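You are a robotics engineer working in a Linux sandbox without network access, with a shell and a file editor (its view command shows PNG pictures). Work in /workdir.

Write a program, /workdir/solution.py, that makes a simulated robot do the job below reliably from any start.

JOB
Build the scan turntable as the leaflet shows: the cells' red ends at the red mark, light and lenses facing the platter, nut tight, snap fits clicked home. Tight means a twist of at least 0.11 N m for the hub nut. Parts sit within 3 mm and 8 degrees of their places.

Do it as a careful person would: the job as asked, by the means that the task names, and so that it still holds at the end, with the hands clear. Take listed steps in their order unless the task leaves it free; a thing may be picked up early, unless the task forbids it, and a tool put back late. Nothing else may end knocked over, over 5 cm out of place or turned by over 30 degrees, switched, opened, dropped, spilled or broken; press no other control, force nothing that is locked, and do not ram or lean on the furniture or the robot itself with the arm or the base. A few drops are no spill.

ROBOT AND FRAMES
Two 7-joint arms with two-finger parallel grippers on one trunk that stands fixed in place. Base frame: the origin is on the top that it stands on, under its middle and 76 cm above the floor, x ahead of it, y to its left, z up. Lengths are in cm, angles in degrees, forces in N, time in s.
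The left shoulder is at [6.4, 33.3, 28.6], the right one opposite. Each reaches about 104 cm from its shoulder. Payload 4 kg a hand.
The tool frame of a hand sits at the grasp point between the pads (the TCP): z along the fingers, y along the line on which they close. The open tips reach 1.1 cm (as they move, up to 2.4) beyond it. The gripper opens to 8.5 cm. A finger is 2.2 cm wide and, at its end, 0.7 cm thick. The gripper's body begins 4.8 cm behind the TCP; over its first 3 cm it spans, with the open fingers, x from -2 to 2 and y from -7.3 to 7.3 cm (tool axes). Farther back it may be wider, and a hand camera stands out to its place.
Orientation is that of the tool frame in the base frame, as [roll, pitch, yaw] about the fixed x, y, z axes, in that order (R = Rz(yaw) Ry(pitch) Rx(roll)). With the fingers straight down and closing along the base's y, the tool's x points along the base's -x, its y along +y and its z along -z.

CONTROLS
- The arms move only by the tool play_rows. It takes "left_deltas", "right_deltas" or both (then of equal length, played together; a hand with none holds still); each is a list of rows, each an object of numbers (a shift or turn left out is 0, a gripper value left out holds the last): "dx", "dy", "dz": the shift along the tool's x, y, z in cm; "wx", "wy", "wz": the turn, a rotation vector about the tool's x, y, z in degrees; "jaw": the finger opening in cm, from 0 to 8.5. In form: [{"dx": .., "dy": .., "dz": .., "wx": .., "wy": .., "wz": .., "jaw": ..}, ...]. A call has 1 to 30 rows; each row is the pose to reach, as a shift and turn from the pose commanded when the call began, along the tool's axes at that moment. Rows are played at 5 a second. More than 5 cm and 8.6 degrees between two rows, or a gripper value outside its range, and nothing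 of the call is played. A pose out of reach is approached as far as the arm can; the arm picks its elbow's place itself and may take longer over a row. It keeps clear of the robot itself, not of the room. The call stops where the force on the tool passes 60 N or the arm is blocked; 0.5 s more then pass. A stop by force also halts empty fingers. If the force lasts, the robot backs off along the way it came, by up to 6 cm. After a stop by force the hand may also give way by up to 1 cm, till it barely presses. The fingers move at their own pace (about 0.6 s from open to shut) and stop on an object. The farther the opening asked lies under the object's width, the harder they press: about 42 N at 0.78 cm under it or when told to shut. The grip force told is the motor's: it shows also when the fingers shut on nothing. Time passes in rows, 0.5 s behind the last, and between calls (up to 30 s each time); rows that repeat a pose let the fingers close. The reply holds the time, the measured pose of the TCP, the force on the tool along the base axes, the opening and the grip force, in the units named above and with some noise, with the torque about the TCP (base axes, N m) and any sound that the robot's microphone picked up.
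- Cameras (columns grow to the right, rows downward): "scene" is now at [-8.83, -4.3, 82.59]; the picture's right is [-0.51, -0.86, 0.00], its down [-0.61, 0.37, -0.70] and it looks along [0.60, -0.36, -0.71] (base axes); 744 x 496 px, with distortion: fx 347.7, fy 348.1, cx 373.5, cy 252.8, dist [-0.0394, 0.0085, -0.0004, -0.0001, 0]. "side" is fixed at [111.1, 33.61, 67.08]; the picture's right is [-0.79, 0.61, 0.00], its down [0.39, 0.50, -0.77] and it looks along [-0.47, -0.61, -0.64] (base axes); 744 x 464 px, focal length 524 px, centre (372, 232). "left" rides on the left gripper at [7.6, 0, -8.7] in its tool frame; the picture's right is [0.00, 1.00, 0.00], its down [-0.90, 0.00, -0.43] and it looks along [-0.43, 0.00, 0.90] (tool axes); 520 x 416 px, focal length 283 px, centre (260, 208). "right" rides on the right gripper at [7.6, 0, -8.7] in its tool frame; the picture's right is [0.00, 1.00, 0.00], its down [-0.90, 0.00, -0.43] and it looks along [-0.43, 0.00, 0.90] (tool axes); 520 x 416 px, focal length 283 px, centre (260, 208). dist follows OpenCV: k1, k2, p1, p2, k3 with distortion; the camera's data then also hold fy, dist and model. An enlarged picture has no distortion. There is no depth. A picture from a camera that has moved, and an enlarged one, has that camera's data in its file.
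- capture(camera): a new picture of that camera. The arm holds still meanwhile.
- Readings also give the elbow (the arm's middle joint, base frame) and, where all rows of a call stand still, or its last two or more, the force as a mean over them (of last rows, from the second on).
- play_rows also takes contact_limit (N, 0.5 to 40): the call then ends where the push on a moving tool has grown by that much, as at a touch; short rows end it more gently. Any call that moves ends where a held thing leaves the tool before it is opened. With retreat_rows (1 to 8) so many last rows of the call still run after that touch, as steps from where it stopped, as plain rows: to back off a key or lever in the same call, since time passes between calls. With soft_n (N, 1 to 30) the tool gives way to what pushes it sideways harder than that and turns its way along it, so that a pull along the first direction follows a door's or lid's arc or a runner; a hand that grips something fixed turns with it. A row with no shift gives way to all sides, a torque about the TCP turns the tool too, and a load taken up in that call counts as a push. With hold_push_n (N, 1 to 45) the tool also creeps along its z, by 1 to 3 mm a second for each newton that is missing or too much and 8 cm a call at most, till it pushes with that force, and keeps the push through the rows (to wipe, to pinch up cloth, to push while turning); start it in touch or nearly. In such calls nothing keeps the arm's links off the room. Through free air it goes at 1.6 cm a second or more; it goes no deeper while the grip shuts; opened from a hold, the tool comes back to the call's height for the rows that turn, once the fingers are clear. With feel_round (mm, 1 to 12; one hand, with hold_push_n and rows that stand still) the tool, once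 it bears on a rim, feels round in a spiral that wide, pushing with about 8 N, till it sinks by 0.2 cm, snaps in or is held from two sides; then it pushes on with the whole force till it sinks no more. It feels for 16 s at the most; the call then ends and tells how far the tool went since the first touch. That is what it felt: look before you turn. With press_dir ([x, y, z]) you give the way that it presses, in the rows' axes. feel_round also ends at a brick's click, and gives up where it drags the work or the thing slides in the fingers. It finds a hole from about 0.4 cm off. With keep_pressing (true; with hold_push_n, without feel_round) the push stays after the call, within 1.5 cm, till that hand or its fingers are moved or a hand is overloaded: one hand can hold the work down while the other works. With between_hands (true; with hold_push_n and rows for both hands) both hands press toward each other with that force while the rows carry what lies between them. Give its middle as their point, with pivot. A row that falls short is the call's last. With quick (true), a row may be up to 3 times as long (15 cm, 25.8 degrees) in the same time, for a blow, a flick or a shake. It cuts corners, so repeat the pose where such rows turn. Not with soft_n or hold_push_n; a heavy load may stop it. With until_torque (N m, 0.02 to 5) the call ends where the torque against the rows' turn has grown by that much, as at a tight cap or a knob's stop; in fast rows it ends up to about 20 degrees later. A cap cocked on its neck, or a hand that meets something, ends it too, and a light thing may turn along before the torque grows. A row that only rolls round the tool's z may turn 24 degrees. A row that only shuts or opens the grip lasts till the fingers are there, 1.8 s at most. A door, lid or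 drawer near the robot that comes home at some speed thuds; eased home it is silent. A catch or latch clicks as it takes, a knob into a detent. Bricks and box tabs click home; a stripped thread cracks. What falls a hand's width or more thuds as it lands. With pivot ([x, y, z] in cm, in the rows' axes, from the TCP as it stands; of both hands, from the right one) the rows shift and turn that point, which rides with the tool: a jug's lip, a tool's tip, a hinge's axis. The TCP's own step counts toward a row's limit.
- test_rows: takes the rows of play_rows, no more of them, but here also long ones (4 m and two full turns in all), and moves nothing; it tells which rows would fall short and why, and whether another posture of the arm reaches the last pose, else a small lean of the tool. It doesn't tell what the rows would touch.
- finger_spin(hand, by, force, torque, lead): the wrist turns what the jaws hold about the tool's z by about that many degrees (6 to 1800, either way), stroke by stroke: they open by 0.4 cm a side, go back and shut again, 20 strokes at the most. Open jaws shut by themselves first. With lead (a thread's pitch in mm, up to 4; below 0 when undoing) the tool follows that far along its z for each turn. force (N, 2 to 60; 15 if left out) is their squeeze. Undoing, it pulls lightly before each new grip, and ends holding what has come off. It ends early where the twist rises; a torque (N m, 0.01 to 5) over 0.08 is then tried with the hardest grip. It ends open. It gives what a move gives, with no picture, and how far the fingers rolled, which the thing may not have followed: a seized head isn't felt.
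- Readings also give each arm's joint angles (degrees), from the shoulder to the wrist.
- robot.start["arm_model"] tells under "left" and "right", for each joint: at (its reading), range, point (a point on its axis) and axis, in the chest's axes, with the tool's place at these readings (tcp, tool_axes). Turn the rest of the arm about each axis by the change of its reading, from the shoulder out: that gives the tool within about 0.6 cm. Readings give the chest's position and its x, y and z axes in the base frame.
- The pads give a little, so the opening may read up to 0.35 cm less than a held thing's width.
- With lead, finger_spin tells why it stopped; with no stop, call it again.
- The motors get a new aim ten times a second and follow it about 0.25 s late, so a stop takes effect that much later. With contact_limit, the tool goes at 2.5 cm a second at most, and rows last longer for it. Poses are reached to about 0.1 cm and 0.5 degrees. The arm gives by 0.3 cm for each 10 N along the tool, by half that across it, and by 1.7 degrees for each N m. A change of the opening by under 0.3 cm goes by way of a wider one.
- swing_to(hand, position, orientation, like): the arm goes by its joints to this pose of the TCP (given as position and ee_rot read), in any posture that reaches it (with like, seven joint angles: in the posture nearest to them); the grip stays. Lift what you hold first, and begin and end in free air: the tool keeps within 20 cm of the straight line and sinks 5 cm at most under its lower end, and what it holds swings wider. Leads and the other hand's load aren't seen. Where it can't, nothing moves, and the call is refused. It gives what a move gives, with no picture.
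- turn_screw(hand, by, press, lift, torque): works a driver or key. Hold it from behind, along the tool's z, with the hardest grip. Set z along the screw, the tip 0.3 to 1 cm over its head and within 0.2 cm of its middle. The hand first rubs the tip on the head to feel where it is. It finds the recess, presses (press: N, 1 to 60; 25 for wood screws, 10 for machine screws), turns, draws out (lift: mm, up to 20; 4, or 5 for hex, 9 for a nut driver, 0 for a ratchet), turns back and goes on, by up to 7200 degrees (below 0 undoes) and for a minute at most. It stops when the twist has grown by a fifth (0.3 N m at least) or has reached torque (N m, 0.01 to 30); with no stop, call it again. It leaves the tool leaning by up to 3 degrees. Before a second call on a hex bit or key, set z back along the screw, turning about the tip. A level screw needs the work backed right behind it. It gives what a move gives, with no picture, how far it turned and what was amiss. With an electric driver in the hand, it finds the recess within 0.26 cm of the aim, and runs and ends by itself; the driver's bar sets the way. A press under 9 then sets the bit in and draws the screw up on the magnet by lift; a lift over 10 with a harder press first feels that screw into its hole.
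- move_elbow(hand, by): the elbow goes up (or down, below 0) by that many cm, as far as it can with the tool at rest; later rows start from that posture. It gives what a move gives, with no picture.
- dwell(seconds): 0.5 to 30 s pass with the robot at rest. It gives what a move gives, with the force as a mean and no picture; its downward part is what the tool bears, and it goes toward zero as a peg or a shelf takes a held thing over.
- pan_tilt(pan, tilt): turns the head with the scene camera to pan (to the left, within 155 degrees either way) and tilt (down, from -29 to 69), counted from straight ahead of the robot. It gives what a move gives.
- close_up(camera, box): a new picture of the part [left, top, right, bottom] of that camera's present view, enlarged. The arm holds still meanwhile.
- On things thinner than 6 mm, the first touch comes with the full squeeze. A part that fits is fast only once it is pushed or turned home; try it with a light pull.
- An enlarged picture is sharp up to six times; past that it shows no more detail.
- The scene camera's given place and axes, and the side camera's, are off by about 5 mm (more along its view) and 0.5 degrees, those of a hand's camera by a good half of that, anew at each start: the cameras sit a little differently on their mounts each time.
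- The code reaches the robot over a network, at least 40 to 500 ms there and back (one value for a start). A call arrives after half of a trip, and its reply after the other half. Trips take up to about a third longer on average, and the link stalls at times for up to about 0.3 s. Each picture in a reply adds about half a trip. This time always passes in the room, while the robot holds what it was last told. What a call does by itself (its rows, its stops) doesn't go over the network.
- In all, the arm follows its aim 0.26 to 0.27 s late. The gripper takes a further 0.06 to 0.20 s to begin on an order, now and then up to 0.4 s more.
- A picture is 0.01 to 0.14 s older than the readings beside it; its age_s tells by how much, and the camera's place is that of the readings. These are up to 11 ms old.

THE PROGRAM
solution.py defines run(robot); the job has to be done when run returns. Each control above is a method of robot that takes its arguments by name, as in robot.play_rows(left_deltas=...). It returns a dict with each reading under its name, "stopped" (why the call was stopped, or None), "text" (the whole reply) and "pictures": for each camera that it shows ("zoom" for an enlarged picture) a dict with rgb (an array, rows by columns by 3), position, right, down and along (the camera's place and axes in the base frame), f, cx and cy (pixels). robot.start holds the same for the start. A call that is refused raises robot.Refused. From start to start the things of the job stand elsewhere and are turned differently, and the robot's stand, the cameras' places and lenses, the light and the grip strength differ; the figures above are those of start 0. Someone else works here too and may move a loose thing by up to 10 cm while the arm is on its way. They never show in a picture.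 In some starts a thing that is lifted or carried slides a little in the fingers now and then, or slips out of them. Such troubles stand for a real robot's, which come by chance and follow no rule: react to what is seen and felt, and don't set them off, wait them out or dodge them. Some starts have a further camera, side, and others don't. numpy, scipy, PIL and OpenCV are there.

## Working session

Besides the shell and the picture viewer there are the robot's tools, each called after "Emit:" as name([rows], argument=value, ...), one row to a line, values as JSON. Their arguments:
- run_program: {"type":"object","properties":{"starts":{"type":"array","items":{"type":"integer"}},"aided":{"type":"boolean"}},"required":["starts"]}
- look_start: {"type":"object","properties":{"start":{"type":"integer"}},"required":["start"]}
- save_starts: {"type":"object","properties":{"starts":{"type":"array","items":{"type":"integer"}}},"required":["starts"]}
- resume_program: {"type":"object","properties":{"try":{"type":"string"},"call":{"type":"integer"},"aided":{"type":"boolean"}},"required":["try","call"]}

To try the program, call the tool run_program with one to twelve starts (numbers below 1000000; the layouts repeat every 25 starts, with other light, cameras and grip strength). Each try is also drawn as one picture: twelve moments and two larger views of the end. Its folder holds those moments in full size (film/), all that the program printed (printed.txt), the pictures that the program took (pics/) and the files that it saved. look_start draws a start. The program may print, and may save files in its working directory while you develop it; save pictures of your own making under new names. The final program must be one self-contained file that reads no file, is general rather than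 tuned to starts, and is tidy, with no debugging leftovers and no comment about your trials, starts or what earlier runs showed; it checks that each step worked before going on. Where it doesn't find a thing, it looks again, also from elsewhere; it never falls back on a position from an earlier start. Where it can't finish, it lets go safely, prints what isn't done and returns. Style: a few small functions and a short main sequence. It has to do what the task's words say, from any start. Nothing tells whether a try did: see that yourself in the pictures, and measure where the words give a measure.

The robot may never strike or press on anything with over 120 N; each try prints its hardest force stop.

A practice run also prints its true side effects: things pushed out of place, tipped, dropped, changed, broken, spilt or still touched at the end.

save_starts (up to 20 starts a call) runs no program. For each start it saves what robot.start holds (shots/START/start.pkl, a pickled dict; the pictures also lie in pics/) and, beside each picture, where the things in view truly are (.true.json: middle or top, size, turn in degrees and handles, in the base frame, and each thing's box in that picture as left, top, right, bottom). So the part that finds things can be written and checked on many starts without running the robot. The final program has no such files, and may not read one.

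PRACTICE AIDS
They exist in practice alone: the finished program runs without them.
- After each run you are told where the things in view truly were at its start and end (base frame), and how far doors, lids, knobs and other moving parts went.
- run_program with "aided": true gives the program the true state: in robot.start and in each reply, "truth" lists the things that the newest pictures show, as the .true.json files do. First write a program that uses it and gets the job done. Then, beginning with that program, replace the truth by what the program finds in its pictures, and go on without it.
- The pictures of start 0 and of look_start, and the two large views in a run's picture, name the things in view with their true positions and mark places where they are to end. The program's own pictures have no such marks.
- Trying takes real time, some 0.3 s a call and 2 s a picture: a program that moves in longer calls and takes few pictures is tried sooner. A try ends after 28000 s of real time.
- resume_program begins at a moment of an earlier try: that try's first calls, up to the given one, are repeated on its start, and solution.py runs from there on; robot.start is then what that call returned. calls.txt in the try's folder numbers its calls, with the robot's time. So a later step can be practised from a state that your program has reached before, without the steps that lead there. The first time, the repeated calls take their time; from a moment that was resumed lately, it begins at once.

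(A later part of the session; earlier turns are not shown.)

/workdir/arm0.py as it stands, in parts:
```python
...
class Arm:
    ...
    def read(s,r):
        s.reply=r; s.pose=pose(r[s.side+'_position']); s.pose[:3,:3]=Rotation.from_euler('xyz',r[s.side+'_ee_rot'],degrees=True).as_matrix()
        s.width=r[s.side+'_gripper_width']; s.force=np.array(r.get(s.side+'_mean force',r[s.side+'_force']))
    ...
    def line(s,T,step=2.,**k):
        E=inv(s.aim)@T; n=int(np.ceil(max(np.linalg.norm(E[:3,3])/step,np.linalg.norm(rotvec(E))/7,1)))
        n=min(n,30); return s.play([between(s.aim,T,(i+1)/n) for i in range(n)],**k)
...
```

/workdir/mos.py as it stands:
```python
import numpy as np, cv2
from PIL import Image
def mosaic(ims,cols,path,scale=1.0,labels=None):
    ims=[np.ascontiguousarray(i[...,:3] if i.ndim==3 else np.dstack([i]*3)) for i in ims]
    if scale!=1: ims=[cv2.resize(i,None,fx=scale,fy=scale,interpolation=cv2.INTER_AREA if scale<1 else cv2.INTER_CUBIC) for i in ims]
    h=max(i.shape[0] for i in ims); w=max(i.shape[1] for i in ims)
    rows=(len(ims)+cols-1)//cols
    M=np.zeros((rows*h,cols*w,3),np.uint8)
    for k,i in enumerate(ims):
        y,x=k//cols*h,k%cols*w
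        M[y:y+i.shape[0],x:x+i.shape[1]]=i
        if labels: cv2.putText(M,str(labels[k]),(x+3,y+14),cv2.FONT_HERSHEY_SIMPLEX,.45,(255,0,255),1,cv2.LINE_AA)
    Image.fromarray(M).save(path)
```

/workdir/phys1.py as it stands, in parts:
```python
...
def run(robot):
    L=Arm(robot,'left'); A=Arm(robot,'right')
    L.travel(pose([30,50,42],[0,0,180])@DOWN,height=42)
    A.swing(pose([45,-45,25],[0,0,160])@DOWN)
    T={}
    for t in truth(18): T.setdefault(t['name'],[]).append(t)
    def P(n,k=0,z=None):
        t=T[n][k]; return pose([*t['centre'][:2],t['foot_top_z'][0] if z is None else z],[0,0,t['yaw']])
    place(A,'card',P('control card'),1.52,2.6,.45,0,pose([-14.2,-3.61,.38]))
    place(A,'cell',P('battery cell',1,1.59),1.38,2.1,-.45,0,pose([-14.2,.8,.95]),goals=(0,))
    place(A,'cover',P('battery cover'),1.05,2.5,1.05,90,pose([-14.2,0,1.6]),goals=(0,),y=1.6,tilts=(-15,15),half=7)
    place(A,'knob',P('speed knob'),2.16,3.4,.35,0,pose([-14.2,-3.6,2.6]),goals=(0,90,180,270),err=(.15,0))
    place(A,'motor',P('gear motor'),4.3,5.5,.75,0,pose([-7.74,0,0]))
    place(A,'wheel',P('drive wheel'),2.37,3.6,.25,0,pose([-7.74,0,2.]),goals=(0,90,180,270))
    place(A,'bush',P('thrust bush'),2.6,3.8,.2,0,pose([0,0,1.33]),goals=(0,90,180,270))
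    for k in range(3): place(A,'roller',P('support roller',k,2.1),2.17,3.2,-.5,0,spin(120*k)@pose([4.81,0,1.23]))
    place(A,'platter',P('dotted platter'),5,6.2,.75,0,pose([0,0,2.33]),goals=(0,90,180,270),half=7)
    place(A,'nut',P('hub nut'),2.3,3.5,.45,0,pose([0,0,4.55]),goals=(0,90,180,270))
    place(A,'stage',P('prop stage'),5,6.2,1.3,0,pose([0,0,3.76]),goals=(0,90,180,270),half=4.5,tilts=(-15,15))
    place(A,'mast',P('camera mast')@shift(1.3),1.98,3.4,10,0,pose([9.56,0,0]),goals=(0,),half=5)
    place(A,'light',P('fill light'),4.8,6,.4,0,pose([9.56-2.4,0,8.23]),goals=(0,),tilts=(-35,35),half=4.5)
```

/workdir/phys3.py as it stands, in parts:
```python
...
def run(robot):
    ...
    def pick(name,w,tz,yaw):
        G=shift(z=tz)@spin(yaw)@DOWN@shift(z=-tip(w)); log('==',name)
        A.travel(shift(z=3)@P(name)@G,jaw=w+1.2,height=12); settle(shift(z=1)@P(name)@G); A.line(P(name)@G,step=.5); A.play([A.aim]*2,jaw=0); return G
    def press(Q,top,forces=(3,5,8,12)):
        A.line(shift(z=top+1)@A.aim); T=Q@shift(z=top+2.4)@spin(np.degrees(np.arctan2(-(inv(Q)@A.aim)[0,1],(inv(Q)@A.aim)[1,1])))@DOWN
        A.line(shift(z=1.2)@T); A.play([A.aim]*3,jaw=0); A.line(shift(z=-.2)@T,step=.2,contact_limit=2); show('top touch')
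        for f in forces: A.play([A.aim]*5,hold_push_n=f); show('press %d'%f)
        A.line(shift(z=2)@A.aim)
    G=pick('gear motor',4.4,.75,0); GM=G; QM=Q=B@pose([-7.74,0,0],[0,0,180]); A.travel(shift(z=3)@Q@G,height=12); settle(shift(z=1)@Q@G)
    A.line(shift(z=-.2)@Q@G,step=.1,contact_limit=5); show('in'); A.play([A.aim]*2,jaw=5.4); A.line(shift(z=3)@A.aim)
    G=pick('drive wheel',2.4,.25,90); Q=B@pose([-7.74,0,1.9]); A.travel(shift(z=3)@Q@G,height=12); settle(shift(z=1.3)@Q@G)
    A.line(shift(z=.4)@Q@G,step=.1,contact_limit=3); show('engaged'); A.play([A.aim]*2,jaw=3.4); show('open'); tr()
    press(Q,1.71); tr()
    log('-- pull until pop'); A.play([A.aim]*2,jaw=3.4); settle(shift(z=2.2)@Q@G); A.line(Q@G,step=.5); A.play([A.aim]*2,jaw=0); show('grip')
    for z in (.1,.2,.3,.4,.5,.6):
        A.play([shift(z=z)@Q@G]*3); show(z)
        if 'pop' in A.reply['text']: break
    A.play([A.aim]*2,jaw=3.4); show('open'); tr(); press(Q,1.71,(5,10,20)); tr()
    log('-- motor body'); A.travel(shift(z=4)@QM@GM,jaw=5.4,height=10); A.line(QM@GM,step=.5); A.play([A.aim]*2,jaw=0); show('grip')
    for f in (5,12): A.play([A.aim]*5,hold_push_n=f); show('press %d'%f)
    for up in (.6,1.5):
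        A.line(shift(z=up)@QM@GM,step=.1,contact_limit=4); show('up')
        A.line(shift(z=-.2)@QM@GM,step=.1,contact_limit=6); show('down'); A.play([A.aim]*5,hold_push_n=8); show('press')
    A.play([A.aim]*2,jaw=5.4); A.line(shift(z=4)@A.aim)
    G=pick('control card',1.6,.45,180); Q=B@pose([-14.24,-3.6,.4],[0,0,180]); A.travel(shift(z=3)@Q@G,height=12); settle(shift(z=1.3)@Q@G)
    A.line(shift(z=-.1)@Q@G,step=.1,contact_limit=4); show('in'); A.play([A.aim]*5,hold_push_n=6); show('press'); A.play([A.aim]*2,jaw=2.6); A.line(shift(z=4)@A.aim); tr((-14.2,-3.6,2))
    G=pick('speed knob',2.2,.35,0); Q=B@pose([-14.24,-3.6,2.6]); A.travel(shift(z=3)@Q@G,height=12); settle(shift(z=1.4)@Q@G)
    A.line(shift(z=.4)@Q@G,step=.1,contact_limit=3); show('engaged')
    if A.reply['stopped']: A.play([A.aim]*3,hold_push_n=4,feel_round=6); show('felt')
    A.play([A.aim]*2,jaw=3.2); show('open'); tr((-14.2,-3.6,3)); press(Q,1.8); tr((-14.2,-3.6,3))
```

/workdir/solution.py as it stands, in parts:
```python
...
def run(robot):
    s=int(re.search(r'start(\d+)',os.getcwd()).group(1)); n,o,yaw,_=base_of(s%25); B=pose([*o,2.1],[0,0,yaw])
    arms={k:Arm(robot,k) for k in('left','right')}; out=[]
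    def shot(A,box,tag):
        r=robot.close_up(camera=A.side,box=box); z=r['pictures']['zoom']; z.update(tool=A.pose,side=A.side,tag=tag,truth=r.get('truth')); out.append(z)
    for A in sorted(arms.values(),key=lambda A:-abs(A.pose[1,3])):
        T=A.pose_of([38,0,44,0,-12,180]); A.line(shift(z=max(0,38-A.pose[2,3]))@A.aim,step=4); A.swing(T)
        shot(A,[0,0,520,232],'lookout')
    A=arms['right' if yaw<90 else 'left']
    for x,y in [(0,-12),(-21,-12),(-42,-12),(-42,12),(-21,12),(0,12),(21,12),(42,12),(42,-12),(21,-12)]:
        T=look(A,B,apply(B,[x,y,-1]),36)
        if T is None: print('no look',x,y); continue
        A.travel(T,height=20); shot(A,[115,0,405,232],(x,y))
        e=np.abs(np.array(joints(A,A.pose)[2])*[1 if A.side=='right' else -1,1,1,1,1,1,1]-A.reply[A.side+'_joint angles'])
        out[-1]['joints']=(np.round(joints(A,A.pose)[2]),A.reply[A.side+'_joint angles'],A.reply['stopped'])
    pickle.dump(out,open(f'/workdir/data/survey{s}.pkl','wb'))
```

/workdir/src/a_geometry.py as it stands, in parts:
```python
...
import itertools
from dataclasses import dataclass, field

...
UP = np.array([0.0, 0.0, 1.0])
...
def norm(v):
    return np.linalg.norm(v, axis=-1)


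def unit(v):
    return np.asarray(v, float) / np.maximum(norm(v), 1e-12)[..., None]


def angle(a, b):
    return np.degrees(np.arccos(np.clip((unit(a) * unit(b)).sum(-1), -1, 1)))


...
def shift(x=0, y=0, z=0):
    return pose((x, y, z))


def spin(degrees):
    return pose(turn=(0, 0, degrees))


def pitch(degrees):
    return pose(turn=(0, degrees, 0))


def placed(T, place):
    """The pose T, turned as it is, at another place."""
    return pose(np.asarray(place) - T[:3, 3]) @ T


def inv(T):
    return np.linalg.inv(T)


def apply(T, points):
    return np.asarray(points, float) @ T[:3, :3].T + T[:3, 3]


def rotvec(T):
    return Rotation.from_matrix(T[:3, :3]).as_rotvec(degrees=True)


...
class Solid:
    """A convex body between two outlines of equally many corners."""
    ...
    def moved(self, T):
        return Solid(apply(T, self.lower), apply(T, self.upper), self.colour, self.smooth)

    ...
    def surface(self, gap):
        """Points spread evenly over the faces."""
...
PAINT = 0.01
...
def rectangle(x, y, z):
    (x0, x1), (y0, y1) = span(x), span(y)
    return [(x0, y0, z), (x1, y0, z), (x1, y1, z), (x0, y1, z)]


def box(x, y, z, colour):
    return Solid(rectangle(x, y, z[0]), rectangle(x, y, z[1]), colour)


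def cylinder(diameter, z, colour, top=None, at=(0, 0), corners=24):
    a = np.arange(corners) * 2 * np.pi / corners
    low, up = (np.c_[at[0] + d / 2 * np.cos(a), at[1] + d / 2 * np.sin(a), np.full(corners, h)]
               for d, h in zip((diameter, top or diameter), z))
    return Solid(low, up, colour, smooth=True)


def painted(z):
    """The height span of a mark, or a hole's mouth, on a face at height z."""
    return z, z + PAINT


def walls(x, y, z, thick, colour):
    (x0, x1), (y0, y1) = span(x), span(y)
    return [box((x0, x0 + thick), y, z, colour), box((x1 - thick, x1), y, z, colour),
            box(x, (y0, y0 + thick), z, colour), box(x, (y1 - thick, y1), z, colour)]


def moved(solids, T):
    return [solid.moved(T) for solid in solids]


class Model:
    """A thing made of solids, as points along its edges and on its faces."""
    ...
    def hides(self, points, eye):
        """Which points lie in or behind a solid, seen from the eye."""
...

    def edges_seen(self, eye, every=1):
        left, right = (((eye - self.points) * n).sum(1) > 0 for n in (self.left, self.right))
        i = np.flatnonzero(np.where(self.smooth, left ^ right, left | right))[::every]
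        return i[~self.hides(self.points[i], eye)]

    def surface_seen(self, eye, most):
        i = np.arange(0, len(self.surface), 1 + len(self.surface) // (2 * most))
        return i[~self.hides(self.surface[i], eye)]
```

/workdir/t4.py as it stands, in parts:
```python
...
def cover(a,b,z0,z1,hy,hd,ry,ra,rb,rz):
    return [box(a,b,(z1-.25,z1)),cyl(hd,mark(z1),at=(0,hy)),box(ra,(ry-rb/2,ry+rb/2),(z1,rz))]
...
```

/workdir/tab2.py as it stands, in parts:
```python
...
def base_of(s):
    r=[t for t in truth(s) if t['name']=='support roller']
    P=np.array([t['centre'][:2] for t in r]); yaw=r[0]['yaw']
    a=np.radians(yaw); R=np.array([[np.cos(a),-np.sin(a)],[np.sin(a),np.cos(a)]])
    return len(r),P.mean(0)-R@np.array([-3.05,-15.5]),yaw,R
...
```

View /workdir/pics/m.png

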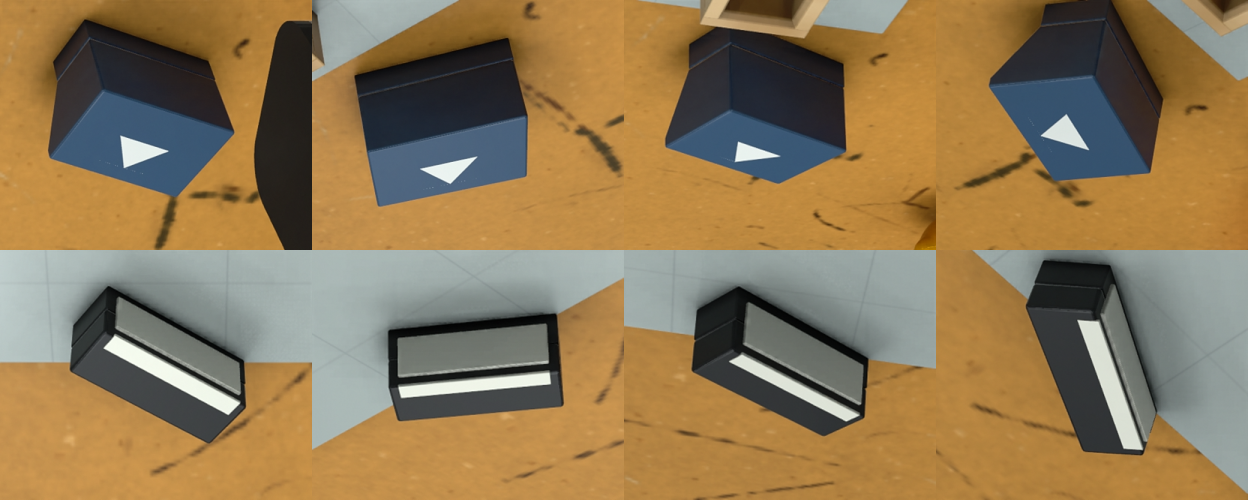

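```bash
cd /workdir && cat > src/b_kit.py <<'E'
# ---------------------------------------------------------------- the kit

ROUND = 24
LYING, TUMBLED = (pitch(90),), (pitch(90), pitch(-90), pose(turn=(90, 0, 0)),
                                pose(turn=(-90, 0, 0)))


@dataclass
class Hold:
    """Where the pads may take a part: how wide it is there, the point that they must cover,
    how far beyond it they reach at least and at best, and the turn of their closing line."""
    width: float
    point: tuple
    depth: tuple
    turn: float = 0


@dataclass(eq=False)
class Kind:
    """A kind of part. Its frame lies under its middle, with z along its axis."""
    name: str
    model: Model
    colour: str
    folds: int                  # in so many turns about z it is the same
    holds: tuple = ()
    entry: float = 0            # so far over its seat it meets the build
    snap: float = 0             # the push that clicks it home
    short: float = 0            # it is let go so far over its seat, and pressed from above
    top: tuple = None           # where shut fingers may press on it
    rests: tuple = (np.eye(4),)  # the ways it is likely to lie, the right one first


@dataclass(eq=False)
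class Thing:
    kind: Kind
    pose: np.ndarray
    score: float = 0
    fitted: bool = False

    @property
    def middle(self):
        return apply(self.pose, self.kind.model.middle)

    @property
    def cloud(self):
        return apply(self.pose, self.kind.model.cloud)


def fork(gap, width, floor, height):
    return [box(0.6, (-width / 2, -gap / 2), (0, height), 'black'),
            box(0.6, (gap / 2, width / 2), (0, height), 'black'),
            box(0.6, width, (0, floor), 'black')]


def base_solids():
    solids = [box((-18, 12), 13.9, (-1.2, 0), 'pale'),
              cylinder(2, (0, 1.33), 'metal'), cylinder(1, (1.33, 4.6), 'metal'),
              cylinder(0.58, (4.6, 5.9), 'metal', corners=12),
              *walls((-17.47, -11.04), 13.02, (0, 2.2), 0.3, 'grey'),
              *walls((-9.66, -5.83), 5.13, (0, 0.5), 0.3, 'black'),
              *walls((8.07, 10.97), 2.9, (0, 2.35), 0.42, 'black')]
    for turn, radius in itertools.product((0, 120, 240), (3.83, 5.8)):
        solids += moved(fork(0.7, 1.27, 0.93, 1.8), spin(turn) @ shift(radius))
    for x in (-16.06, -12.45):
        solids += [cylinder(1, (0, 0.38), 'black', at=(x, -3.61), corners=12),
                   cylinder(0.39, (0.38, 1.3), 'metal', at=(x, -3.61), corners=8)]
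        for y in (0.8, 4.01):
            solids += moved(fork(1.5, 2.08, 0.25, 1.1), shift(x, y))
    return solids


def capped(diameter, height, top, top_height, colour):
    """A round body with a chamfered cap, as the knob, the wheel and the nut are."""
    return [cylinder(diameter, (0, height), colour),
            cylinder(diameter, (height, top_height), colour, top=top)]


def stud(x, z):
    return [box((x - 0.49, x + 0.49), 0.98, (z, z + 0.65), 'metal'),
            Solid(rectangle((x - 0.49, x + 0.49), 0.98, z + 0.65),
                  rectangle((x - 0.35, x + 0.35), 0.7, z + 0.92), 'metal')]


def arrow(z):
    return [(-2.07, 0, z), (-0.58, -1.08, z), (-0.58, 1.08, z)]


BASE = Kind('base', Model(base_solids(), 0.4), 'pale', 1)
CARD = Kind(
    'control card',
    Model([box(5, 4, (0, 0.18), 'green'), box(1.55, 1.55, (0.18, 1.47), 'metal'),
           cylinder(0.92, (1.47, 2.19), 'metal'), cylinder(0.6, (2.19, 3.2), 'metal'),
           *(cylinder(0.56, painted(0.18), 'metal', at=(x, 0)) for x in (-1.8, 1.8))]),
    'green', 2, [Hold(1.6, (0, 0, 1), (0, 0.55), turn) for turn in (0, 90)], entry=0.9)
CELL = Kind(
    'cell',
    Model([cylinder(1.38, (-2.45, 1.37), 'green'), cylinder(1.38, (1.37, 2.38), 'red'),
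           cylinder(0.5, (2.38, 2.5), 'metal')]),
    'green', ROUND, [Hold(1.38, (0, 0, 0), (0.22, 0.45))], entry=0.9, snap=12, top=(0, 0, 0),
    rests=LYING)
COVER = Kind(
    'cover',
    Model([box(5.7, 12.3, (0, 0.62), 'blue'), box(6.35, 12.95, (0.62, 0.87), 'blue'),
           box(1.15, (0.05, 4.35), (0.87, 2.45), 'blue'),
           cylinder(1.26, painted(0.87), 'metal', at=(0, -3.6))], 0.3),
    'blue', 1, [Hold(1.24, (0, 1.6, 1.7), (0, 0.65), 90)], entry=2.0, snap=10, top=(0, 0.8, 2))
KNOB = Kind(
    'knob', Model(capped(2.2, 1.65, 1.85, 1.8, 'yellow'), 0.15), 'yellow', ROUND,
    [Hold(2.2, (0, 0, 0.95), (0, 0.6))], entry=1.0, snap=5, short=0.4, top=(0, 0, 1),
    rests=(np.eye(4), *LYING))
MOTOR = Kind(
    'motor',
    Model([box(3.2, 4.4, (0, 1.8), 'grey'), cylinder(1.17, (1.8, 1.9), 'metal'),
           cylinder(0.6, (1.9, 3), 'metal')]),
    'grey', 2, [Hold(4.4, (0, 0, 1.25), (0, 0.5)), Hold(3.2, (0, 0, 1.25), (0, 0.5), 90)],
    entry=0.6, snap=8, top=(0, 0, 2))
WHEEL = Kind(
    'drive wheel', Model(capped(2.4, 1.34, 1.77, 1.71, 'red'), 0.15), 'red', ROUND,
    [Hold(2.4, (0, 0, 0.85), (0, 0.6))], entry=1.1, snap=5, short=0.4, top=(0, 0, 1),
    rests=(np.eye(4), *LYING))
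BUSH = Kind(
    'bush',
    Model([cylinder(2.6, (0, 1), 'brass'), cylinder(1.12, painted(1), 'metal')], 0.15),
    'brass', ROUND, [Hold(2.6, (0, 0, 0.6), (0, 0.4))], entry=4.6)
ROLLER = Kind(
    'roller',
    Model([cylinder(2.17, (-0.6, 0.6), 'pale'), cylinder(0.6, (-1.35, 1.35), 'metal')], 0.15),
    'pale', ROUND, [Hold(2.17, (0, 0, 0), (0.25, 0.5))], entry=0.9, rests=LYING)
PLATTER = Kind(
    'platter',
    Model([cylinder(12.95, (0, 0.62), 'black', corners=48), cylinder(5, (0.62, 1.43), 'black'),
           cylinder(3.9, (1.43, 2.22), 'black'), cylinder(1.13, painted(2.22), 'metal')], 0.3),
    'black', ROUND, [Hold(5, (0, 0, 1.05), (0, 0.3)), Hold(3.9, (0, 0, 1.85), (0, 0.3))],
    entry=3.6)
NUT = Kind(
    'nut', Model(capped(2.35, 1.77, 2.06, 1.93, 'grey'), 0.15), 'grey', ROUND,
    [Hold(2.39, (0, 0, 1), (0, 0.55))], entry=0.7, rests=(np.eye(4), *LYING))
STAGE = Kind(
    'stage', Model([cylinder(5, (0, 3.35), 'grey', corners=36)]), 'grey', ROUND,
    [Hold(5, (0, 0, 2.4), (0, 1.1))], entry=2.8, snap=8, top=(0, 0, 3))
MAST = Kind(
    'mast',
    Model([box(1.98, 1.98, (0, 12.5), 'metal'), box((-3.55, -0.99), 1.41, (7.58, 8.23), 'metal'),
           *stud(0, 12.5), *stud(-2.4, 8.23)], 0.25),
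    'metal', 1, [Hold(1.98, (0, 0, z), (0, 1), turn)
                 for z, turn in ((11, 0), (11, 90), (8.5, 0), (6, 0), (5.5, 90))],
    entry=2.4, snap=10, top=(0, 0, 13), rests=(np.eye(4), *TUMBLED))
LIGHT = Kind(
    'light',
    Model([box(1.78, 4.8, (0, 2), 'black'), box((-0.85, -0.3), 4.25, painted(2), 'pale'),
           box((-0.98, -0.89), 4.25, (0.22, 1.78), 'grey')], 0.15),
    'black', 1, [Hold(4.8, (0, 0, 1.2), (0, 0.8)), Hold(1.87, (-0.05, 0, 1.2), (0, 0.8), 90)],
    entry=1.0, snap=8, top=(0, 0, 1))
HEAD = Kind(
    'camera head',
    Model([box(2.4, 5.38, (0, 1.02), 'blue'), Solid(arrow(3.48), arrow(3.48 + PAINT), 'pale'),
           Solid(rectangle(2.4, 5.38, 1.02), rectangle((-2.61, 1.18), 5.38, 3.48), 'blue')]),
    'blue', 1, [Hold(5.38, (-0.2, 0, 2.4), (0, 1.2)), Hold(3.8, (-0.71, 0, 3), (0, 0.7), 90)],
    entry=1.0, snap=8, top=(0, 0, 3))

# The leaflet's steps: each part, and its seat in the frame of the base.
STEPS = [(CARD, shift(-14.25, -3.61, 0.4)),
         *((CELL, shift(-14.22, y, 0.97) @ pitch(90)) for y in (0.8, 4.01)),
         (COVER, shift(-14.24, 0, 1.6)),
         (KNOB, shift(-14.25, -3.61, 2.6)),
         (MOTOR, shift(-7.75)),
         (WHEEL, shift(-7.75, 0, 1.9)),
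         (BUSH, shift(z=1.33)),
         *((ROLLER, spin(turn) @ shift(4.81, 0, 1.2) @ pitch(90)) for turn in (0, 120, 240)),
         (PLATTER, shift(z=2.33)),
         (NUT, shift(z=5.2)),
         (STAGE, shift(z=3.78)),
         (MAST, shift(9.52)),
         (LIGHT, shift(7.12, 0, 8.23)),
         (HEAD, shift(9.52, 0, 12.5))]
E
cat > src/c_vision.py <<'E'
# ---------------------------------------------------------------- seeing

MOUNT = pose((7.6, 0, -8.7), (0, -25.5, 0)) @ spin(90)
BINS = 8

# For each colour: log red/green and log blue/green, their spread, and the span of brightness.
COLOURS = {'red': (1.15, -0.3, 0.4, 0, 9), 'green': (-0.65, -0.45, 0.25, 0, 9),
           'blue': (-0.3, 0.3, 0.2, 0, 9), 'yellow': (0.2, -1.1, 0.3, 0, 9),
           'brass': (0.2, -1.1, 0.4, 0, 9), 'wood': (0.4, -0.85, 0.25, 0, 9),
           'grey': (0, 0, 0.15, 0.25, 9), 'pale': (0, 0, 0.15, 0.6, 9),
           'black': (0, 0, 0.3, 0, 0.6), 'metal': (0, 0, 9, 0, 9)}


def tip(opening):
    """How far the finger tips reach beyond the tool's centre."""
    return np.interp(opening, (0, 1.5, 2.5, 4, 6, 8.5), (2.39, 2.43, 2.4, 2.23, 1.88, 1.08))


def fingers(opening):
    """The fingers as they stand in the camera's way, in the tool's frame."""
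    end, solids = tip(opening) + 0.15, []
    for wide, thick, back in ((2.5, 0.9, 0), (2.6, 1.6, 1.8), (4.2, 3.2, 3.6)):
        finger = box(wide, (opening / 2 - 0.12, opening / 2 + thick), (-8, end - back), 'black')
        solids += [finger, finger.moved(spin(180))]
    return Kind('fingers', Model(solids + [box(4.4, 14, (-8, -2.2), 'black')], 3), 'black', 2)


def hue(rgb):
    light = np.log(np.asarray(rgb, np.float32) + 6)
    return light[..., ::2] - light[..., 1:2]


class Camera:
    """A hand camera: its place on the tool, and how it shows a neutral grey."""

    def __init__(self):
        self.mount, self.cast = MOUNT, np.zeros(2, np.float32)


class View:
    """A picture, with the pose of the tool that took it."""

    def __init__(self, picture, camera, tool, opening):
        self.rgb, self.focal = picture['rgb'], picture['f']
        self.centre = np.array([picture['cx'], picture['cy']]) - 0.5
        self.size = np.array(self.rgb.shape[1::-1])
        self.camera, self.tool, self.fingers = camera, tool, Thing(fingers(opening), tool)
        self.level = np.percentile(self.rgb[::8, ::8].mean(2), 85)

    @property
    def pose(self):
        return self.tool @ self.camera.mount

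    @property
    def eye(self):
        return self.pose[:3, 3]

    def project(self, points):
        q = apply(inv(self.pose), points)
        return q[..., :2] / np.maximum(q[..., 2:], 0.1) * self.focal + self.centre

    def inside(self, pixels):
        return ((pixels > 2) & (pixels < self.size - 3)).all(-1)

    def scale(self, point):
        """Pixels to the cm at that point."""
        return self.focal / max(apply(inv(self.pose), point)[2], 1)

    def ground(self, pixels, height):
        """Where the rays through these pixels come down to that height."""
        rays = np.insert((pixels - self.centre) / self.focal, 2, 1, -1) @ self.pose[:3, :3].T
        return self.eye + rays * (height - self.eye[2]) / np.minimum(rays[..., 2:], -0.05)

    def shows(self, points, others=()):
        """Which points lie in the picture, behind neither the fingers nor other things."""
        shown = self.inside(self.project(points))
        for thing in (self.fingers, *others):
            model, rays = thing.kind.model, unit(points - self.eye)
            near = shown & (norm(np.cross(thing.middle - self.eye, rays)) < model.radius)
            if near.any():
                back = inv(thing.pose)
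                shown[near] = ~model.hides(apply(back, points[near]), apply(back, self.eye))
        return shown

    def covered(self, things, margin):
        """The mask of the pixels that these things or the fingers cover."""
        mask = np.zeros(self.rgb.shape[:2], np.uint8)
        for thing in (self.fingers, *things):
            if thing is self.fingers or apply(inv(self.pose), thing.cloud)[:, 2].min() > 1:
                rim = 1 + int(2 * margin * self.scale(thing.middle) * (thing is not self.fingers))
                for solid in thing.kind.model.solids:
                    corners = self.project(apply(thing.pose, np.vstack([solid.lower, solid.upper])))
                    outline = cv2.convexHull(corners.clip(-9000, 9000).astype(np.int32))
                    cv2.fillConvexPoly(mask, outline, 1)
                    cv2.polylines(mask, [outline], True, 1, min(rim, 99))
        return mask > 0

    def likeness(self, rgb, colour):
        """From 0 to 1, how well these pixel values fit that colour."""
        *middle, spread, low, high = COLOURS[colour]
        off = (hue(rgb) - self.camera.cast - np.float32(middle)) / spread
        light = np.asarray(rgb, np.float32).mean(-1) / self.level
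        return (np.exp(-(off ** 2).sum(-1) / 4)
                * np.clip(1 + 5 * np.minimum(light - low, high - light), 0, 1))


def sample(image, pixels):
    flat = pixels.reshape(-1, pixels.shape[-2], 2).astype(np.float32)
    found = cv2.remap(image, flat, None, cv2.INTER_LINEAR, borderMode=cv2.BORDER_REPLICATE)
    return found.reshape(pixels.shape[:-1] + image.shape[2:])


def contours(rgb):
    """For each pixel, how surely an edge runs there, and twice the angle across it."""
    light = np.log(np.asarray(rgb, np.float32) + 25)
    x, y = (cv2.Sobel(light, -1, *order, scale=0.125) for order in ((1, 0), (0, 1)))
    cos, sin = (x * x - y * y).mean(2), (2 * x * y).mean(2)
    strength = np.hypot(cos, sin)
    return strength / (strength + 0.03 ** 2), np.arctan2(sin, cos)


class Patch:
    """A square of a view round a point, at a set scale, as maps to match outlines against."""

    def __init__(self, view, point, half, scale, others):
        self.view, self.zoom = view, scale / view.scale(point)
        self.corner = view.project(point) - half * scale / self.zoom
        steps = np.arange(int(2 * half * scale)) / self.zoom
        pixels = np.dstack(np.meshgrid(steps, steps)) + self.corner
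        self.rgb = sample(cv2.GaussianBlur(view.rgb, (0, 0), max(0.6, 0.6 / self.zoom)), pixels)
        self.blind = ~view.inside(pixels) | (sample(np.uint8(view.covered(others, 0)), pixels) > 0)
        sure, across = contours(self.rgb)
        self.maps = {}
        for k in range(BINS):
            facing = sure * np.maximum(np.cos(across - 2 * np.pi * k / BINS), 0) ** 2
            wide = cv2.GaussianBlur(cv2.dilate(facing, np.ones((3, 3))), (0, 0), 0.8)
            self.maps[k] = np.where(self.blind, 0.35, wide - 0.3 * cv2.blur(sure, (7, 7)))

    def place(self, points):
        return (self.view.project(points) - self.corner) * self.zoom

    def map(self, name):
        if name not in self.maps:
            self.maps[name] = np.where(self.blind, 0.6, self.view.likeness(self.rgb, name))
        return self.maps[name]

    def scores(self, model, T, reach):
        """How well the model fits, from the pose T shifted by up to so many pixels each way."""
        eye = apply(inv(T), self.view.eye)
        edge, face = model.edges_seen(eye, 110), model.surface_seen(eye, 40)
        at = self.place(apply(T, model.points[edge]))
        along = self.place(apply(T, model.points[edge] + 0.05 * model.along[edge])) - at
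        bins = np.round(np.arctan2(along[:, 0], -along[:, 1]) / np.pi * BINS).astype(int) % BINS
        weights = model.length[edge] * norm(along)
        return (self.mean(bins, at, weights, reach)
                * (0.2 + 0.8 * self.mean(model.colours[face], self.place(
                    apply(T, model.surface[face])), np.ones(len(face)), reach)))

    def mean(self, names, places, weights, reach):
        total, size = np.zeros((2 * reach + 1,) * 2, np.float32), 2 * reach + 1
        corners = np.clip(np.round(places).astype(int) - reach, 0, len(self.rgb) - size)
        for name, (u, v), weight in zip(names, corners, weights / max(weights.sum(), 1e-9)):
            cv2.scaleAdd(self.map(name)[v:v + size, u:u + size], weight, total, total)
        return total


def turns_of(kind, rests, lean=0):
    """Orientations that cover these ways of lying, each leaning by up to so many degrees."""
    step = 10 if not lean else 15
    leans = [np.eye(4)] + [spin(a) @ pitch(tilt) @ spin(-a) for tilt in range(18, lean + 1, 18)
                           for a in np.arange(0, 360, 20 / np.sin(np.radians(min(tilt, 170))))]
    turns = np.array([tilt @ spin(a) @ rest for tilt in leans for rest in rests
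                      for a in range(0, 360, step)])
    marks = np.c_[turns[:, :3, 2], turns[:, :3, 0] * (kind.folds < ROUND)]
    twin, keep = marks * [1, 1, 1, *[1 - 2 * (kind.folds == 2)] * 3], np.ones(len(turns), bool)
    for i in range(len(turns)):
        if keep[i]:
            alike = np.minimum(norm(marks[i + 1:] - marks[i]), norm(twin[i + 1:] - marks[i]))
            keep[i + 1:] &= alike > np.radians(0.8 * step)
    return turns[keep]


def search(views, kind, turns, point, reach, heights, others=(), count=3):
    """The best few poses within reach of a point, with the lowest corner at one of the heights."""
    model = kind.model
    scale = min(30 / model.radius, 14)
    half = 1.3 * (model.radius + 1.4 * reach + np.ptp(heights) / 2) + 3 / scale
    steps = np.arange(-int(reach * scale), int(reach * scale) + 1) / scale
    shifts = np.array([[(x, y, z - np.mean(heights)) for x in steps for y in steps]
                       for z in heights])
    patches = [Patch(view, point, half, scale, others) for view in views]
    moves = [np.round(p.place(point + shifts) - p.place(point)).astype(int) for p in patches]
    found = []
    for turn in turns:
        low = (apply(turn, model.points)[:, 2]).min() - apply(turn, model.middle)[2]
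        T = placed(turn, [*point[:2], np.mean(heights) - low]) @ shift(*-model.middle)
        total = 0
        for patch, move in zip(patches, moves):
            far = min(abs(move).max(), len(patch.rgb) // 2 - 1)
            u, v = np.clip(move + far, 0, 2 * far).T
            total = total + patch.scores(model, T, far)[v, u].T / len(views)
        best = np.unravel_index(total.argmax(), total.shape)
        found.append(Thing(kind, pose(shifts[best]) @ T, total[best]))
    distinct = []
    for thing in sorted(found, key=lambda thing: -thing.score):
        if len(distinct) < count and all(misfit(thing, other.pose)[1] > 25 for other in distinct):
            distinct.append(thing)
    return distinct


def misfit(thing, T):
    """How far, in cm and degrees, a thing is from the pose T, its symmetry allowed for."""
    kind, step = thing.kind, inv(T) @ thing.pose
    if kind.folds == ROUND:
        turn = angle(step[:3, 2], UP)
        turn = min(turn, 180 - turn) if kind is ROLLER else turn
    else:
        turn = min(norm(rotvec(step @ spin(180 * k))) for k in range(kind.folds))
    return norm(thing.middle - apply(T, kind.model.middle)), turn


def match(view, thing, reach, others):
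    """For the edge points in view: where they are, the direction across the edge, how far
    that way the picture shows an edge, how clearly, and the length that each stands for."""
    model, T = thing.kind.model, thing.pose
    i = model.edges_seen(apply(inv(T), view.eye), 600)
    i = i[view.shows(apply(T, model.points[i]), others)]
    points = apply(T, model.points[i])
    if not len(i):
        return points, points, *np.zeros((3, 0))
    at, scale = view.project(points), view.scale(points.mean(0))
    along = view.project(apply(T, model.points[i] + 0.02 * model.along[i])) - at
    length, along = model.length[i] * np.minimum(norm(along) / (0.02 * scale), 1), unit(along)
    across = np.c_[-along[:, 1], along[:, 0]]
    grain = max(1, view.focal / 700)
    wide = max(1.5 * grain, reach * scale)
    steps = np.arange(-int(3 * wide / grain) - 3, int(3 * wide / grain) + 4) * grain / 2
    smooth = cv2.GaussianBlur(view.rgb.astype(np.float32), (0, 0), 0.8 * grain)
    profile = np.log(25 + sum(sample(smooth, (at + k * grain * along)[:, None]
                                     + steps[:, None] * across[:, None]) for k in (-2, 0, 2)) / 3)
    slope = norm(np.gradient(profile, axis=1)) * 2 / np.sqrt(3)
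    inner = slope[:, 1:-1]
    peaks = (inner >= slope[:, :-2]) & (inner > slope[:, 2:])
    j = np.argmax(peaks * np.sqrt(inner) * np.exp(-(steps[1:-1] / wide) ** 2 / 2), 1) + 1
    a, b, c = (slope[np.arange(len(j)), j + k] for k in (-1, 0, 1))
    off = steps[j] + np.clip((a - c) / np.minimum(a - 2 * b + c, -1e-9), -1, 1) * grain / 4
    normals = np.c_[across, -(across * (at - view.centre)).sum(1) / view.focal]
    depth = apply(inv(view.pose), points)[:, 2]
    return (points, normals @ view.pose[:3, :3].T, off * depth / view.focal,
            b * b / (b * b + 0.02 ** 2), length)


FREE = (1, 1, 1, 20, 20, 20)
FLAT = (1, 1, 1, 0.01, 0.01, 5)


def fit(views, thing, reaches, others=(), leeway=FREE, axes=np.eye(4), camera=None):
    """The thing, moved until its edges lie on those of the pictures. The leeway is how far it
    may plausibly shift and turn along the given axes. A given camera's mount is fitted too."""
    frame, moved_by = placed(axes, thing.middle), np.zeros(12)
    leeway = np.r_[leeway, [0.3] * 3 + [0.5] * 3 if camera else [1e-4] * 6]
    first, mount = inv(frame) @ thing.pose, camera and camera.mount
    thing = Thing(thing.kind, thing.pose)
    for reach in reaches:
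        normal, right = np.diag(leeway ** -2.0), -moved_by / leeway ** 2
        for view in views:
            points, across, off, clear, length = match(view, thing, reach, others)
            rows = [np.c_[across @ F[:3, :3], np.radians(np.cross(points - F[:3, 3], across))
                          @ F[:3, :3]] for F in (frame, view.pose)]
            rows = np.c_[rows[0], -rows[1]]
            weights = clear * length / (1 + (2 * off / reach) ** 2) / 0.03 ** 2
            normal, right = normal + rows.T * weights @ rows, right + rows.T * weights @ off
        moved_by += np.linalg.solve(normal, right)
        thing.pose = frame @ pose(moved_by[:3], moved_by[3:6]) @ first
        if camera:
            camera.mount = mount @ pose(moved_by[6:9], moved_by[9:])
    thing.score = np.mean([agreement(view, thing, others) for view in views])
    return thing


def agreement(view, thing, others=()):
    """From 0 to 1, how well a picture bears out the thing's edges and colours."""
    model, near = thing.kind.model, max(0.06, 1.2 / view.scale(thing.middle))
    _, _, off, clear, length = match(view, thing, near, others)
    face = model.surface_seen(apply(inv(thing.pose), view.eye), 100)
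    face = face[view.shows(apply(thing.pose, model.surface[face]), others)]
    if length.sum() < 1 or not len(face):
        return 0
    rgb = sample(view.rgb, view.project(apply(thing.pose, model.surface[face])))
    colour = sum(view.likeness(rgb[model.colours[face] == name], name).sum()
                 for name in set(model.colours[face])) / len(face)
    return np.average(clear * np.exp(-(off / near) ** 2 / 2), weights=length) * (0.2 + 0.8 * colour)


def spots(view, kind, height, others, most):
    """The points at that height under which the picture has outlines and the kind's colour."""
    model = kind.model
    size = np.sort(np.ptp(model.cloud, axis=0))[1] / 2 * view.scale(view.ground(view.size / 2, 0))
    rgb = cv2.GaussianBlur(view.rgb, (0, 0), 1)[::2, ::2]
    free = ~view.covered(others, 0.3)[::2, ::2]
    sure, across = contours(rgb)
    total, cos, sin, colour = (cv2.GaussianBlur(np.float32(x * free), (0, 0), 0.4 * size) for x in (
        sure, sure * np.cos(across), sure * np.sin(across), view.likeness(rgb, kind.colour)))
    hope = (total - np.hypot(cos, sin)) * colour * free
    v, u = np.nonzero((hope == ndimage.maximum_filter(hope, int(size / 2) + 3)) & (hope > 0.01))
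    best = np.argsort(-hope[v, u])[:most]
    return view.ground(2.0 * np.c_[u[best], v[best]], height)
E
python - <<'E'
import re
s=open('/workdir/src/a_geometry.py').read()
s=s.replace('''    def edges_seen(self, eye, every=1):
        left, right = (((eye - self.points) * n).sum(1) > 0 for n in (self.left, self.right))
        i = np.flatnonzero(np.where(self.smooth, left ^ right, left | right))[::every]
''','''    def edges_seen(self, eye, most):
        left, right = (((eye - self.points) * n).sum(1) > 0 for n in (self.left, self.right))
        i = np.flatnonzero(np.where(self.smooth, left ^ right, left | right))
        i = i[::1 + len(i) // (2 * most)]
''').replace('from dataclasses import dataclass, field','from dataclasses import dataclass')
open('/workdir/src/a_geometry.py','w').write(s)
E
cat > build.py <<'E'
import glob,sys
src='\n\n'.join(open(f).read().rstrip('\n')+'\n' for f in sorted(glob.glob('/workdir/src/[a-z]_*.py')))
open('/workdir/prog.py','w').write(src)
if 'final' in sys.argv: open('/workdir/solution.py','w').write(src)
print(len(src.splitlines()),'lines')
E
cat > dv.py <<'E'
import os; os.environ['OPENBLAS_NUM_THREADS']='1'
import pickle,time,sys
from prog import *
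import prog
from mos import mosaic
from tab2 import base_of, truth
np.set_printoptions(precision=2,suppress=True,linewidth=200)
cv2.setNumThreads(1)
NAMES={'control card':CARD,'support roller':ROLLER,'thrust bush':BUSH,'dotted platter':PLATTER,'gear motor':MOTOR,'drive wheel':WHEEL,'battery cell':CELL,'battery cover':COVER,'speed knob':KNOB,'hub nut':NUT,'prop stage':STAGE,'camera mast':MAST,'fill light':LIGHT}
LAY=[2,3,4,5,6,8,10,13,14,16,17,21,22,23]
def load(s):
    S=pickle.load(open(f'/workdir/data/survey{s}.pkl','rb')); cams={k:Camera() for k in('left','right')}
    n,o,yaw,_=base_of(s%25)
    return [View(z,cams[z['side']],z['tool'],8.5) for z in S],pose([*o,2.1],[0,0,yaw])
def draw(view,things,k=1,crop=None):
    im=cv2.resize(view.rgb,None,fx=k,fy=k,interpolation=cv2.INTER_CUBIC).copy()
    for t in things:
        m=t.kind.model; i=m.edges_seen(apply(inv(t.pose),view.eye),1000); P=apply(t.pose,m.points[i]); P=P[view.shows(P)]
        for u,v in (view.project(P)+.5)*k-.5: cv2.circle(im,(int(round(u*4)),int(round(v*4))),3,(255,0,255),-1,cv2.LINE_AA,2)
    if crop:
        u,v=(view.project(things[0].middle)*k).astype(int); im=cv2.getRectSubPix(im,(crop,crop),(int(u),int(v)))
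    return im
E
python build.py; cat > t7.py <<'E'
from dv import *
for s in LAY:
    V,B=load(s); t0=time.time(); found=[]
    for v in V[:2]:
        for p in spots(v,BASE,2,[],6):
            found+=[(t,v) for t in search([v],BASE,turns_of(BASE,BASE.rests),p,8,[.9],count=1)]
    found.sort(key=lambda x:-x[0].score)
    out=[]
    for t,v in found[:4]:
        f=fit([v],t,(1,.7,.5,.3,.2,.2),leeway=(2,2,.1,.01,.01,5)); out.append(f"{t.score:.2f} {f.score:.2f} {np.array(misfit(f,B))}")
    print(s,len(found),f'{time.time()-t0:.1f}s',' | '.join(out))
E
python t7.py
```

```text
700 linesTraceback (most recent call last):
  File "/workdir/t7.py", line 6, in <module>
    found+=[(t,v) for t in search([v],BASE,turns_of(BASE,BASE.rests),p,8,[.9],count=1)]
                           ~~~~~~^^^^^^^^^^^^^^^^^^^^^^^^^^^^^^^^^^^^^^^^^^^^^^^^^^^^^
  File "/workdir/prog.py", line 594, in search
    total = total + patch.scores(model, T, far)[v, u].T / len(views)
                    ~~~~~~~~~~~~^^^^^^^^^^^^^^^
  File "/workdir/prog.py", line 549, in scores
    * (0.2 + 0.8 * self.mean(model.colours[face], self.place(
                   ~~~~~~~~~^^^^^^^^^^^^^^^^^^^^^^^^^^^^^^^^^
        apply(T, model.surface[face])), np.ones(len(face)), reach)))
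        ^^^^^^^^^^^^^^^^^^^^^^^^^^^^^^^^^^^^^^^^^^^^^^^^^^^^^^^^^^
  File "/workdir/prog.py", line 556, in mean
    cv2.scaleAdd(self.map(name)[v:v + size, u:u + size], weight, total, total)
    ~~~~~~~~~~~~^^^^^^^^^^^^^^^^^^^^^^^^^^^^^^^^^^^^^^^^^^^^^^^^^^^^^^^^^^^^^^
cv2.error: OpenCV(4.12.0) /io/opencv/modules/core/src/matmul.dispatch.cpp:645: error: (-215:Assertion failed) type == _src2.type() in function 'scaleAdd'
```

```bash
cd /workdir && python - <<'E'
s=open('src/c_vision.py').read()
s=s.replace("light = np.asarray(rgb, np.float32).mean(-1) / self.level","light = np.asarray(rgb, np.float32).mean(-1) / self.level").replace("self.level = np.percentile(self.rgb[::8, ::8].mean(2), 85)","self.level = float(np.percentile(self.rgb[::8, ::8].mean(2), 85))")
s=s.replace("np.cos(across - 2 * np.pi * k / BINS)","np.cos(across - 2 * np.pi * k / BINS)")
open('src/c_vision.py','w').write(s)
E
python build.py; python t7.py
```

```text
700 lines
2 11 1.1s 0.48 0.68 [0.41 0.99] | 0.32 0.35 [32.1  74.84] | 0.31 0.28 [ 37.01 155.2 ] | 0.31 0.22 [36.79 15.47]
3 11 1.0s 0.47 0.76 [0.2  0.47] | 0.31 0.26 [6.64 4.18] | 0.30 0.20 [35.49 45.52] | 0.29 0.23 [36.55 15.07]
4 12 1.1s 0.44 0.64 [0.52 0.47] | 0.31 0.25 [41.37 74.42] | 0.30 0.23 [ 38.47 158.29] | 0.30 0.21 [24.25 63.85]
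5 12 1.1s 0.47 0.67 [0.55 0.95] | 0.32 0.19 [ 15.57 174.81] | 0.31 0.34 [42.03 75.64] | 0.30 0.27 [ 28.21 179.76]
6 11 1.0s 0.47 0.65 [0.68 1.26] | 0.32 0.26 [32.37 25.02] | 0.31 0.19 [28.53  0.29] | 0.25 0.04 [ 41.18 105.91]
8 12 1.2s 0.50 0.55 [0.66 2.21] | 0.33 0.29 [32.89 24.78] | 0.28 0.13 [10.47 96.45] | 0.27 0.15 [35.11  3.3 ]
10 12 1.2s 0.45 0.67 [0.76 1.48] | 0.31 0.39 [38.01 76.36] | 0.31 0.23 [21.12  7.93] | 0.31 0.25 [ 36.17 155.23]
13 12 1.3s 0.44 0.67 [0.82 0.39] | 0.32 0.25 [36.12  4.62] | 0.31 0.23 [36.15 15.27] | 0.31 0.20 [19.57  6.21]
14 12 1.3s 0.46 0.76 [0.75 0.69] | 0.34 0.36 [37.29 84.89] | 0.32 0.26 [4.07 3.42] | 0.29 0.16 [ 33.76 167.56]
16 11 1.2s 0.46 0.68 [0.56 1.32] | 0.37 0.28 [3.12 1.87] | 0.33 0.35 [ 41.12 104.62] | 0.32 0.14 [ 36.52 126.34]
17 12 1.0s 0.48 0.58 [0.72 2.56] | 0.33 0.41 [36.5  73.94] | 0.32 0.26 [36.34  5.15] | 0.32 0.19 [19.35  7.32]
21 11 1.0s 0.48 0.79 [0.3 0.2] | 0.32 0.37 [47.86 75.07] | 0.30 0.14 [28.22  6.02] | 0.27 0.21 [ 42.79 105.21]
22 7 0.7s 0.46 0.73 [0.49 0.34] | 0.30 0.32 [ 56.69 172.57] | 0.29 0.16 [ 49.32 154.7 ] | 0.27 0.19 [37.5  13.62]
23 12 1.1s 0.48 0.67 [0.33 1.3 ] | 0.31 0.20 [7.78 4.02] | 0.31 0.25 [13.53 81.23] | 0.30 0.26 [ 23.31 115.48]
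```

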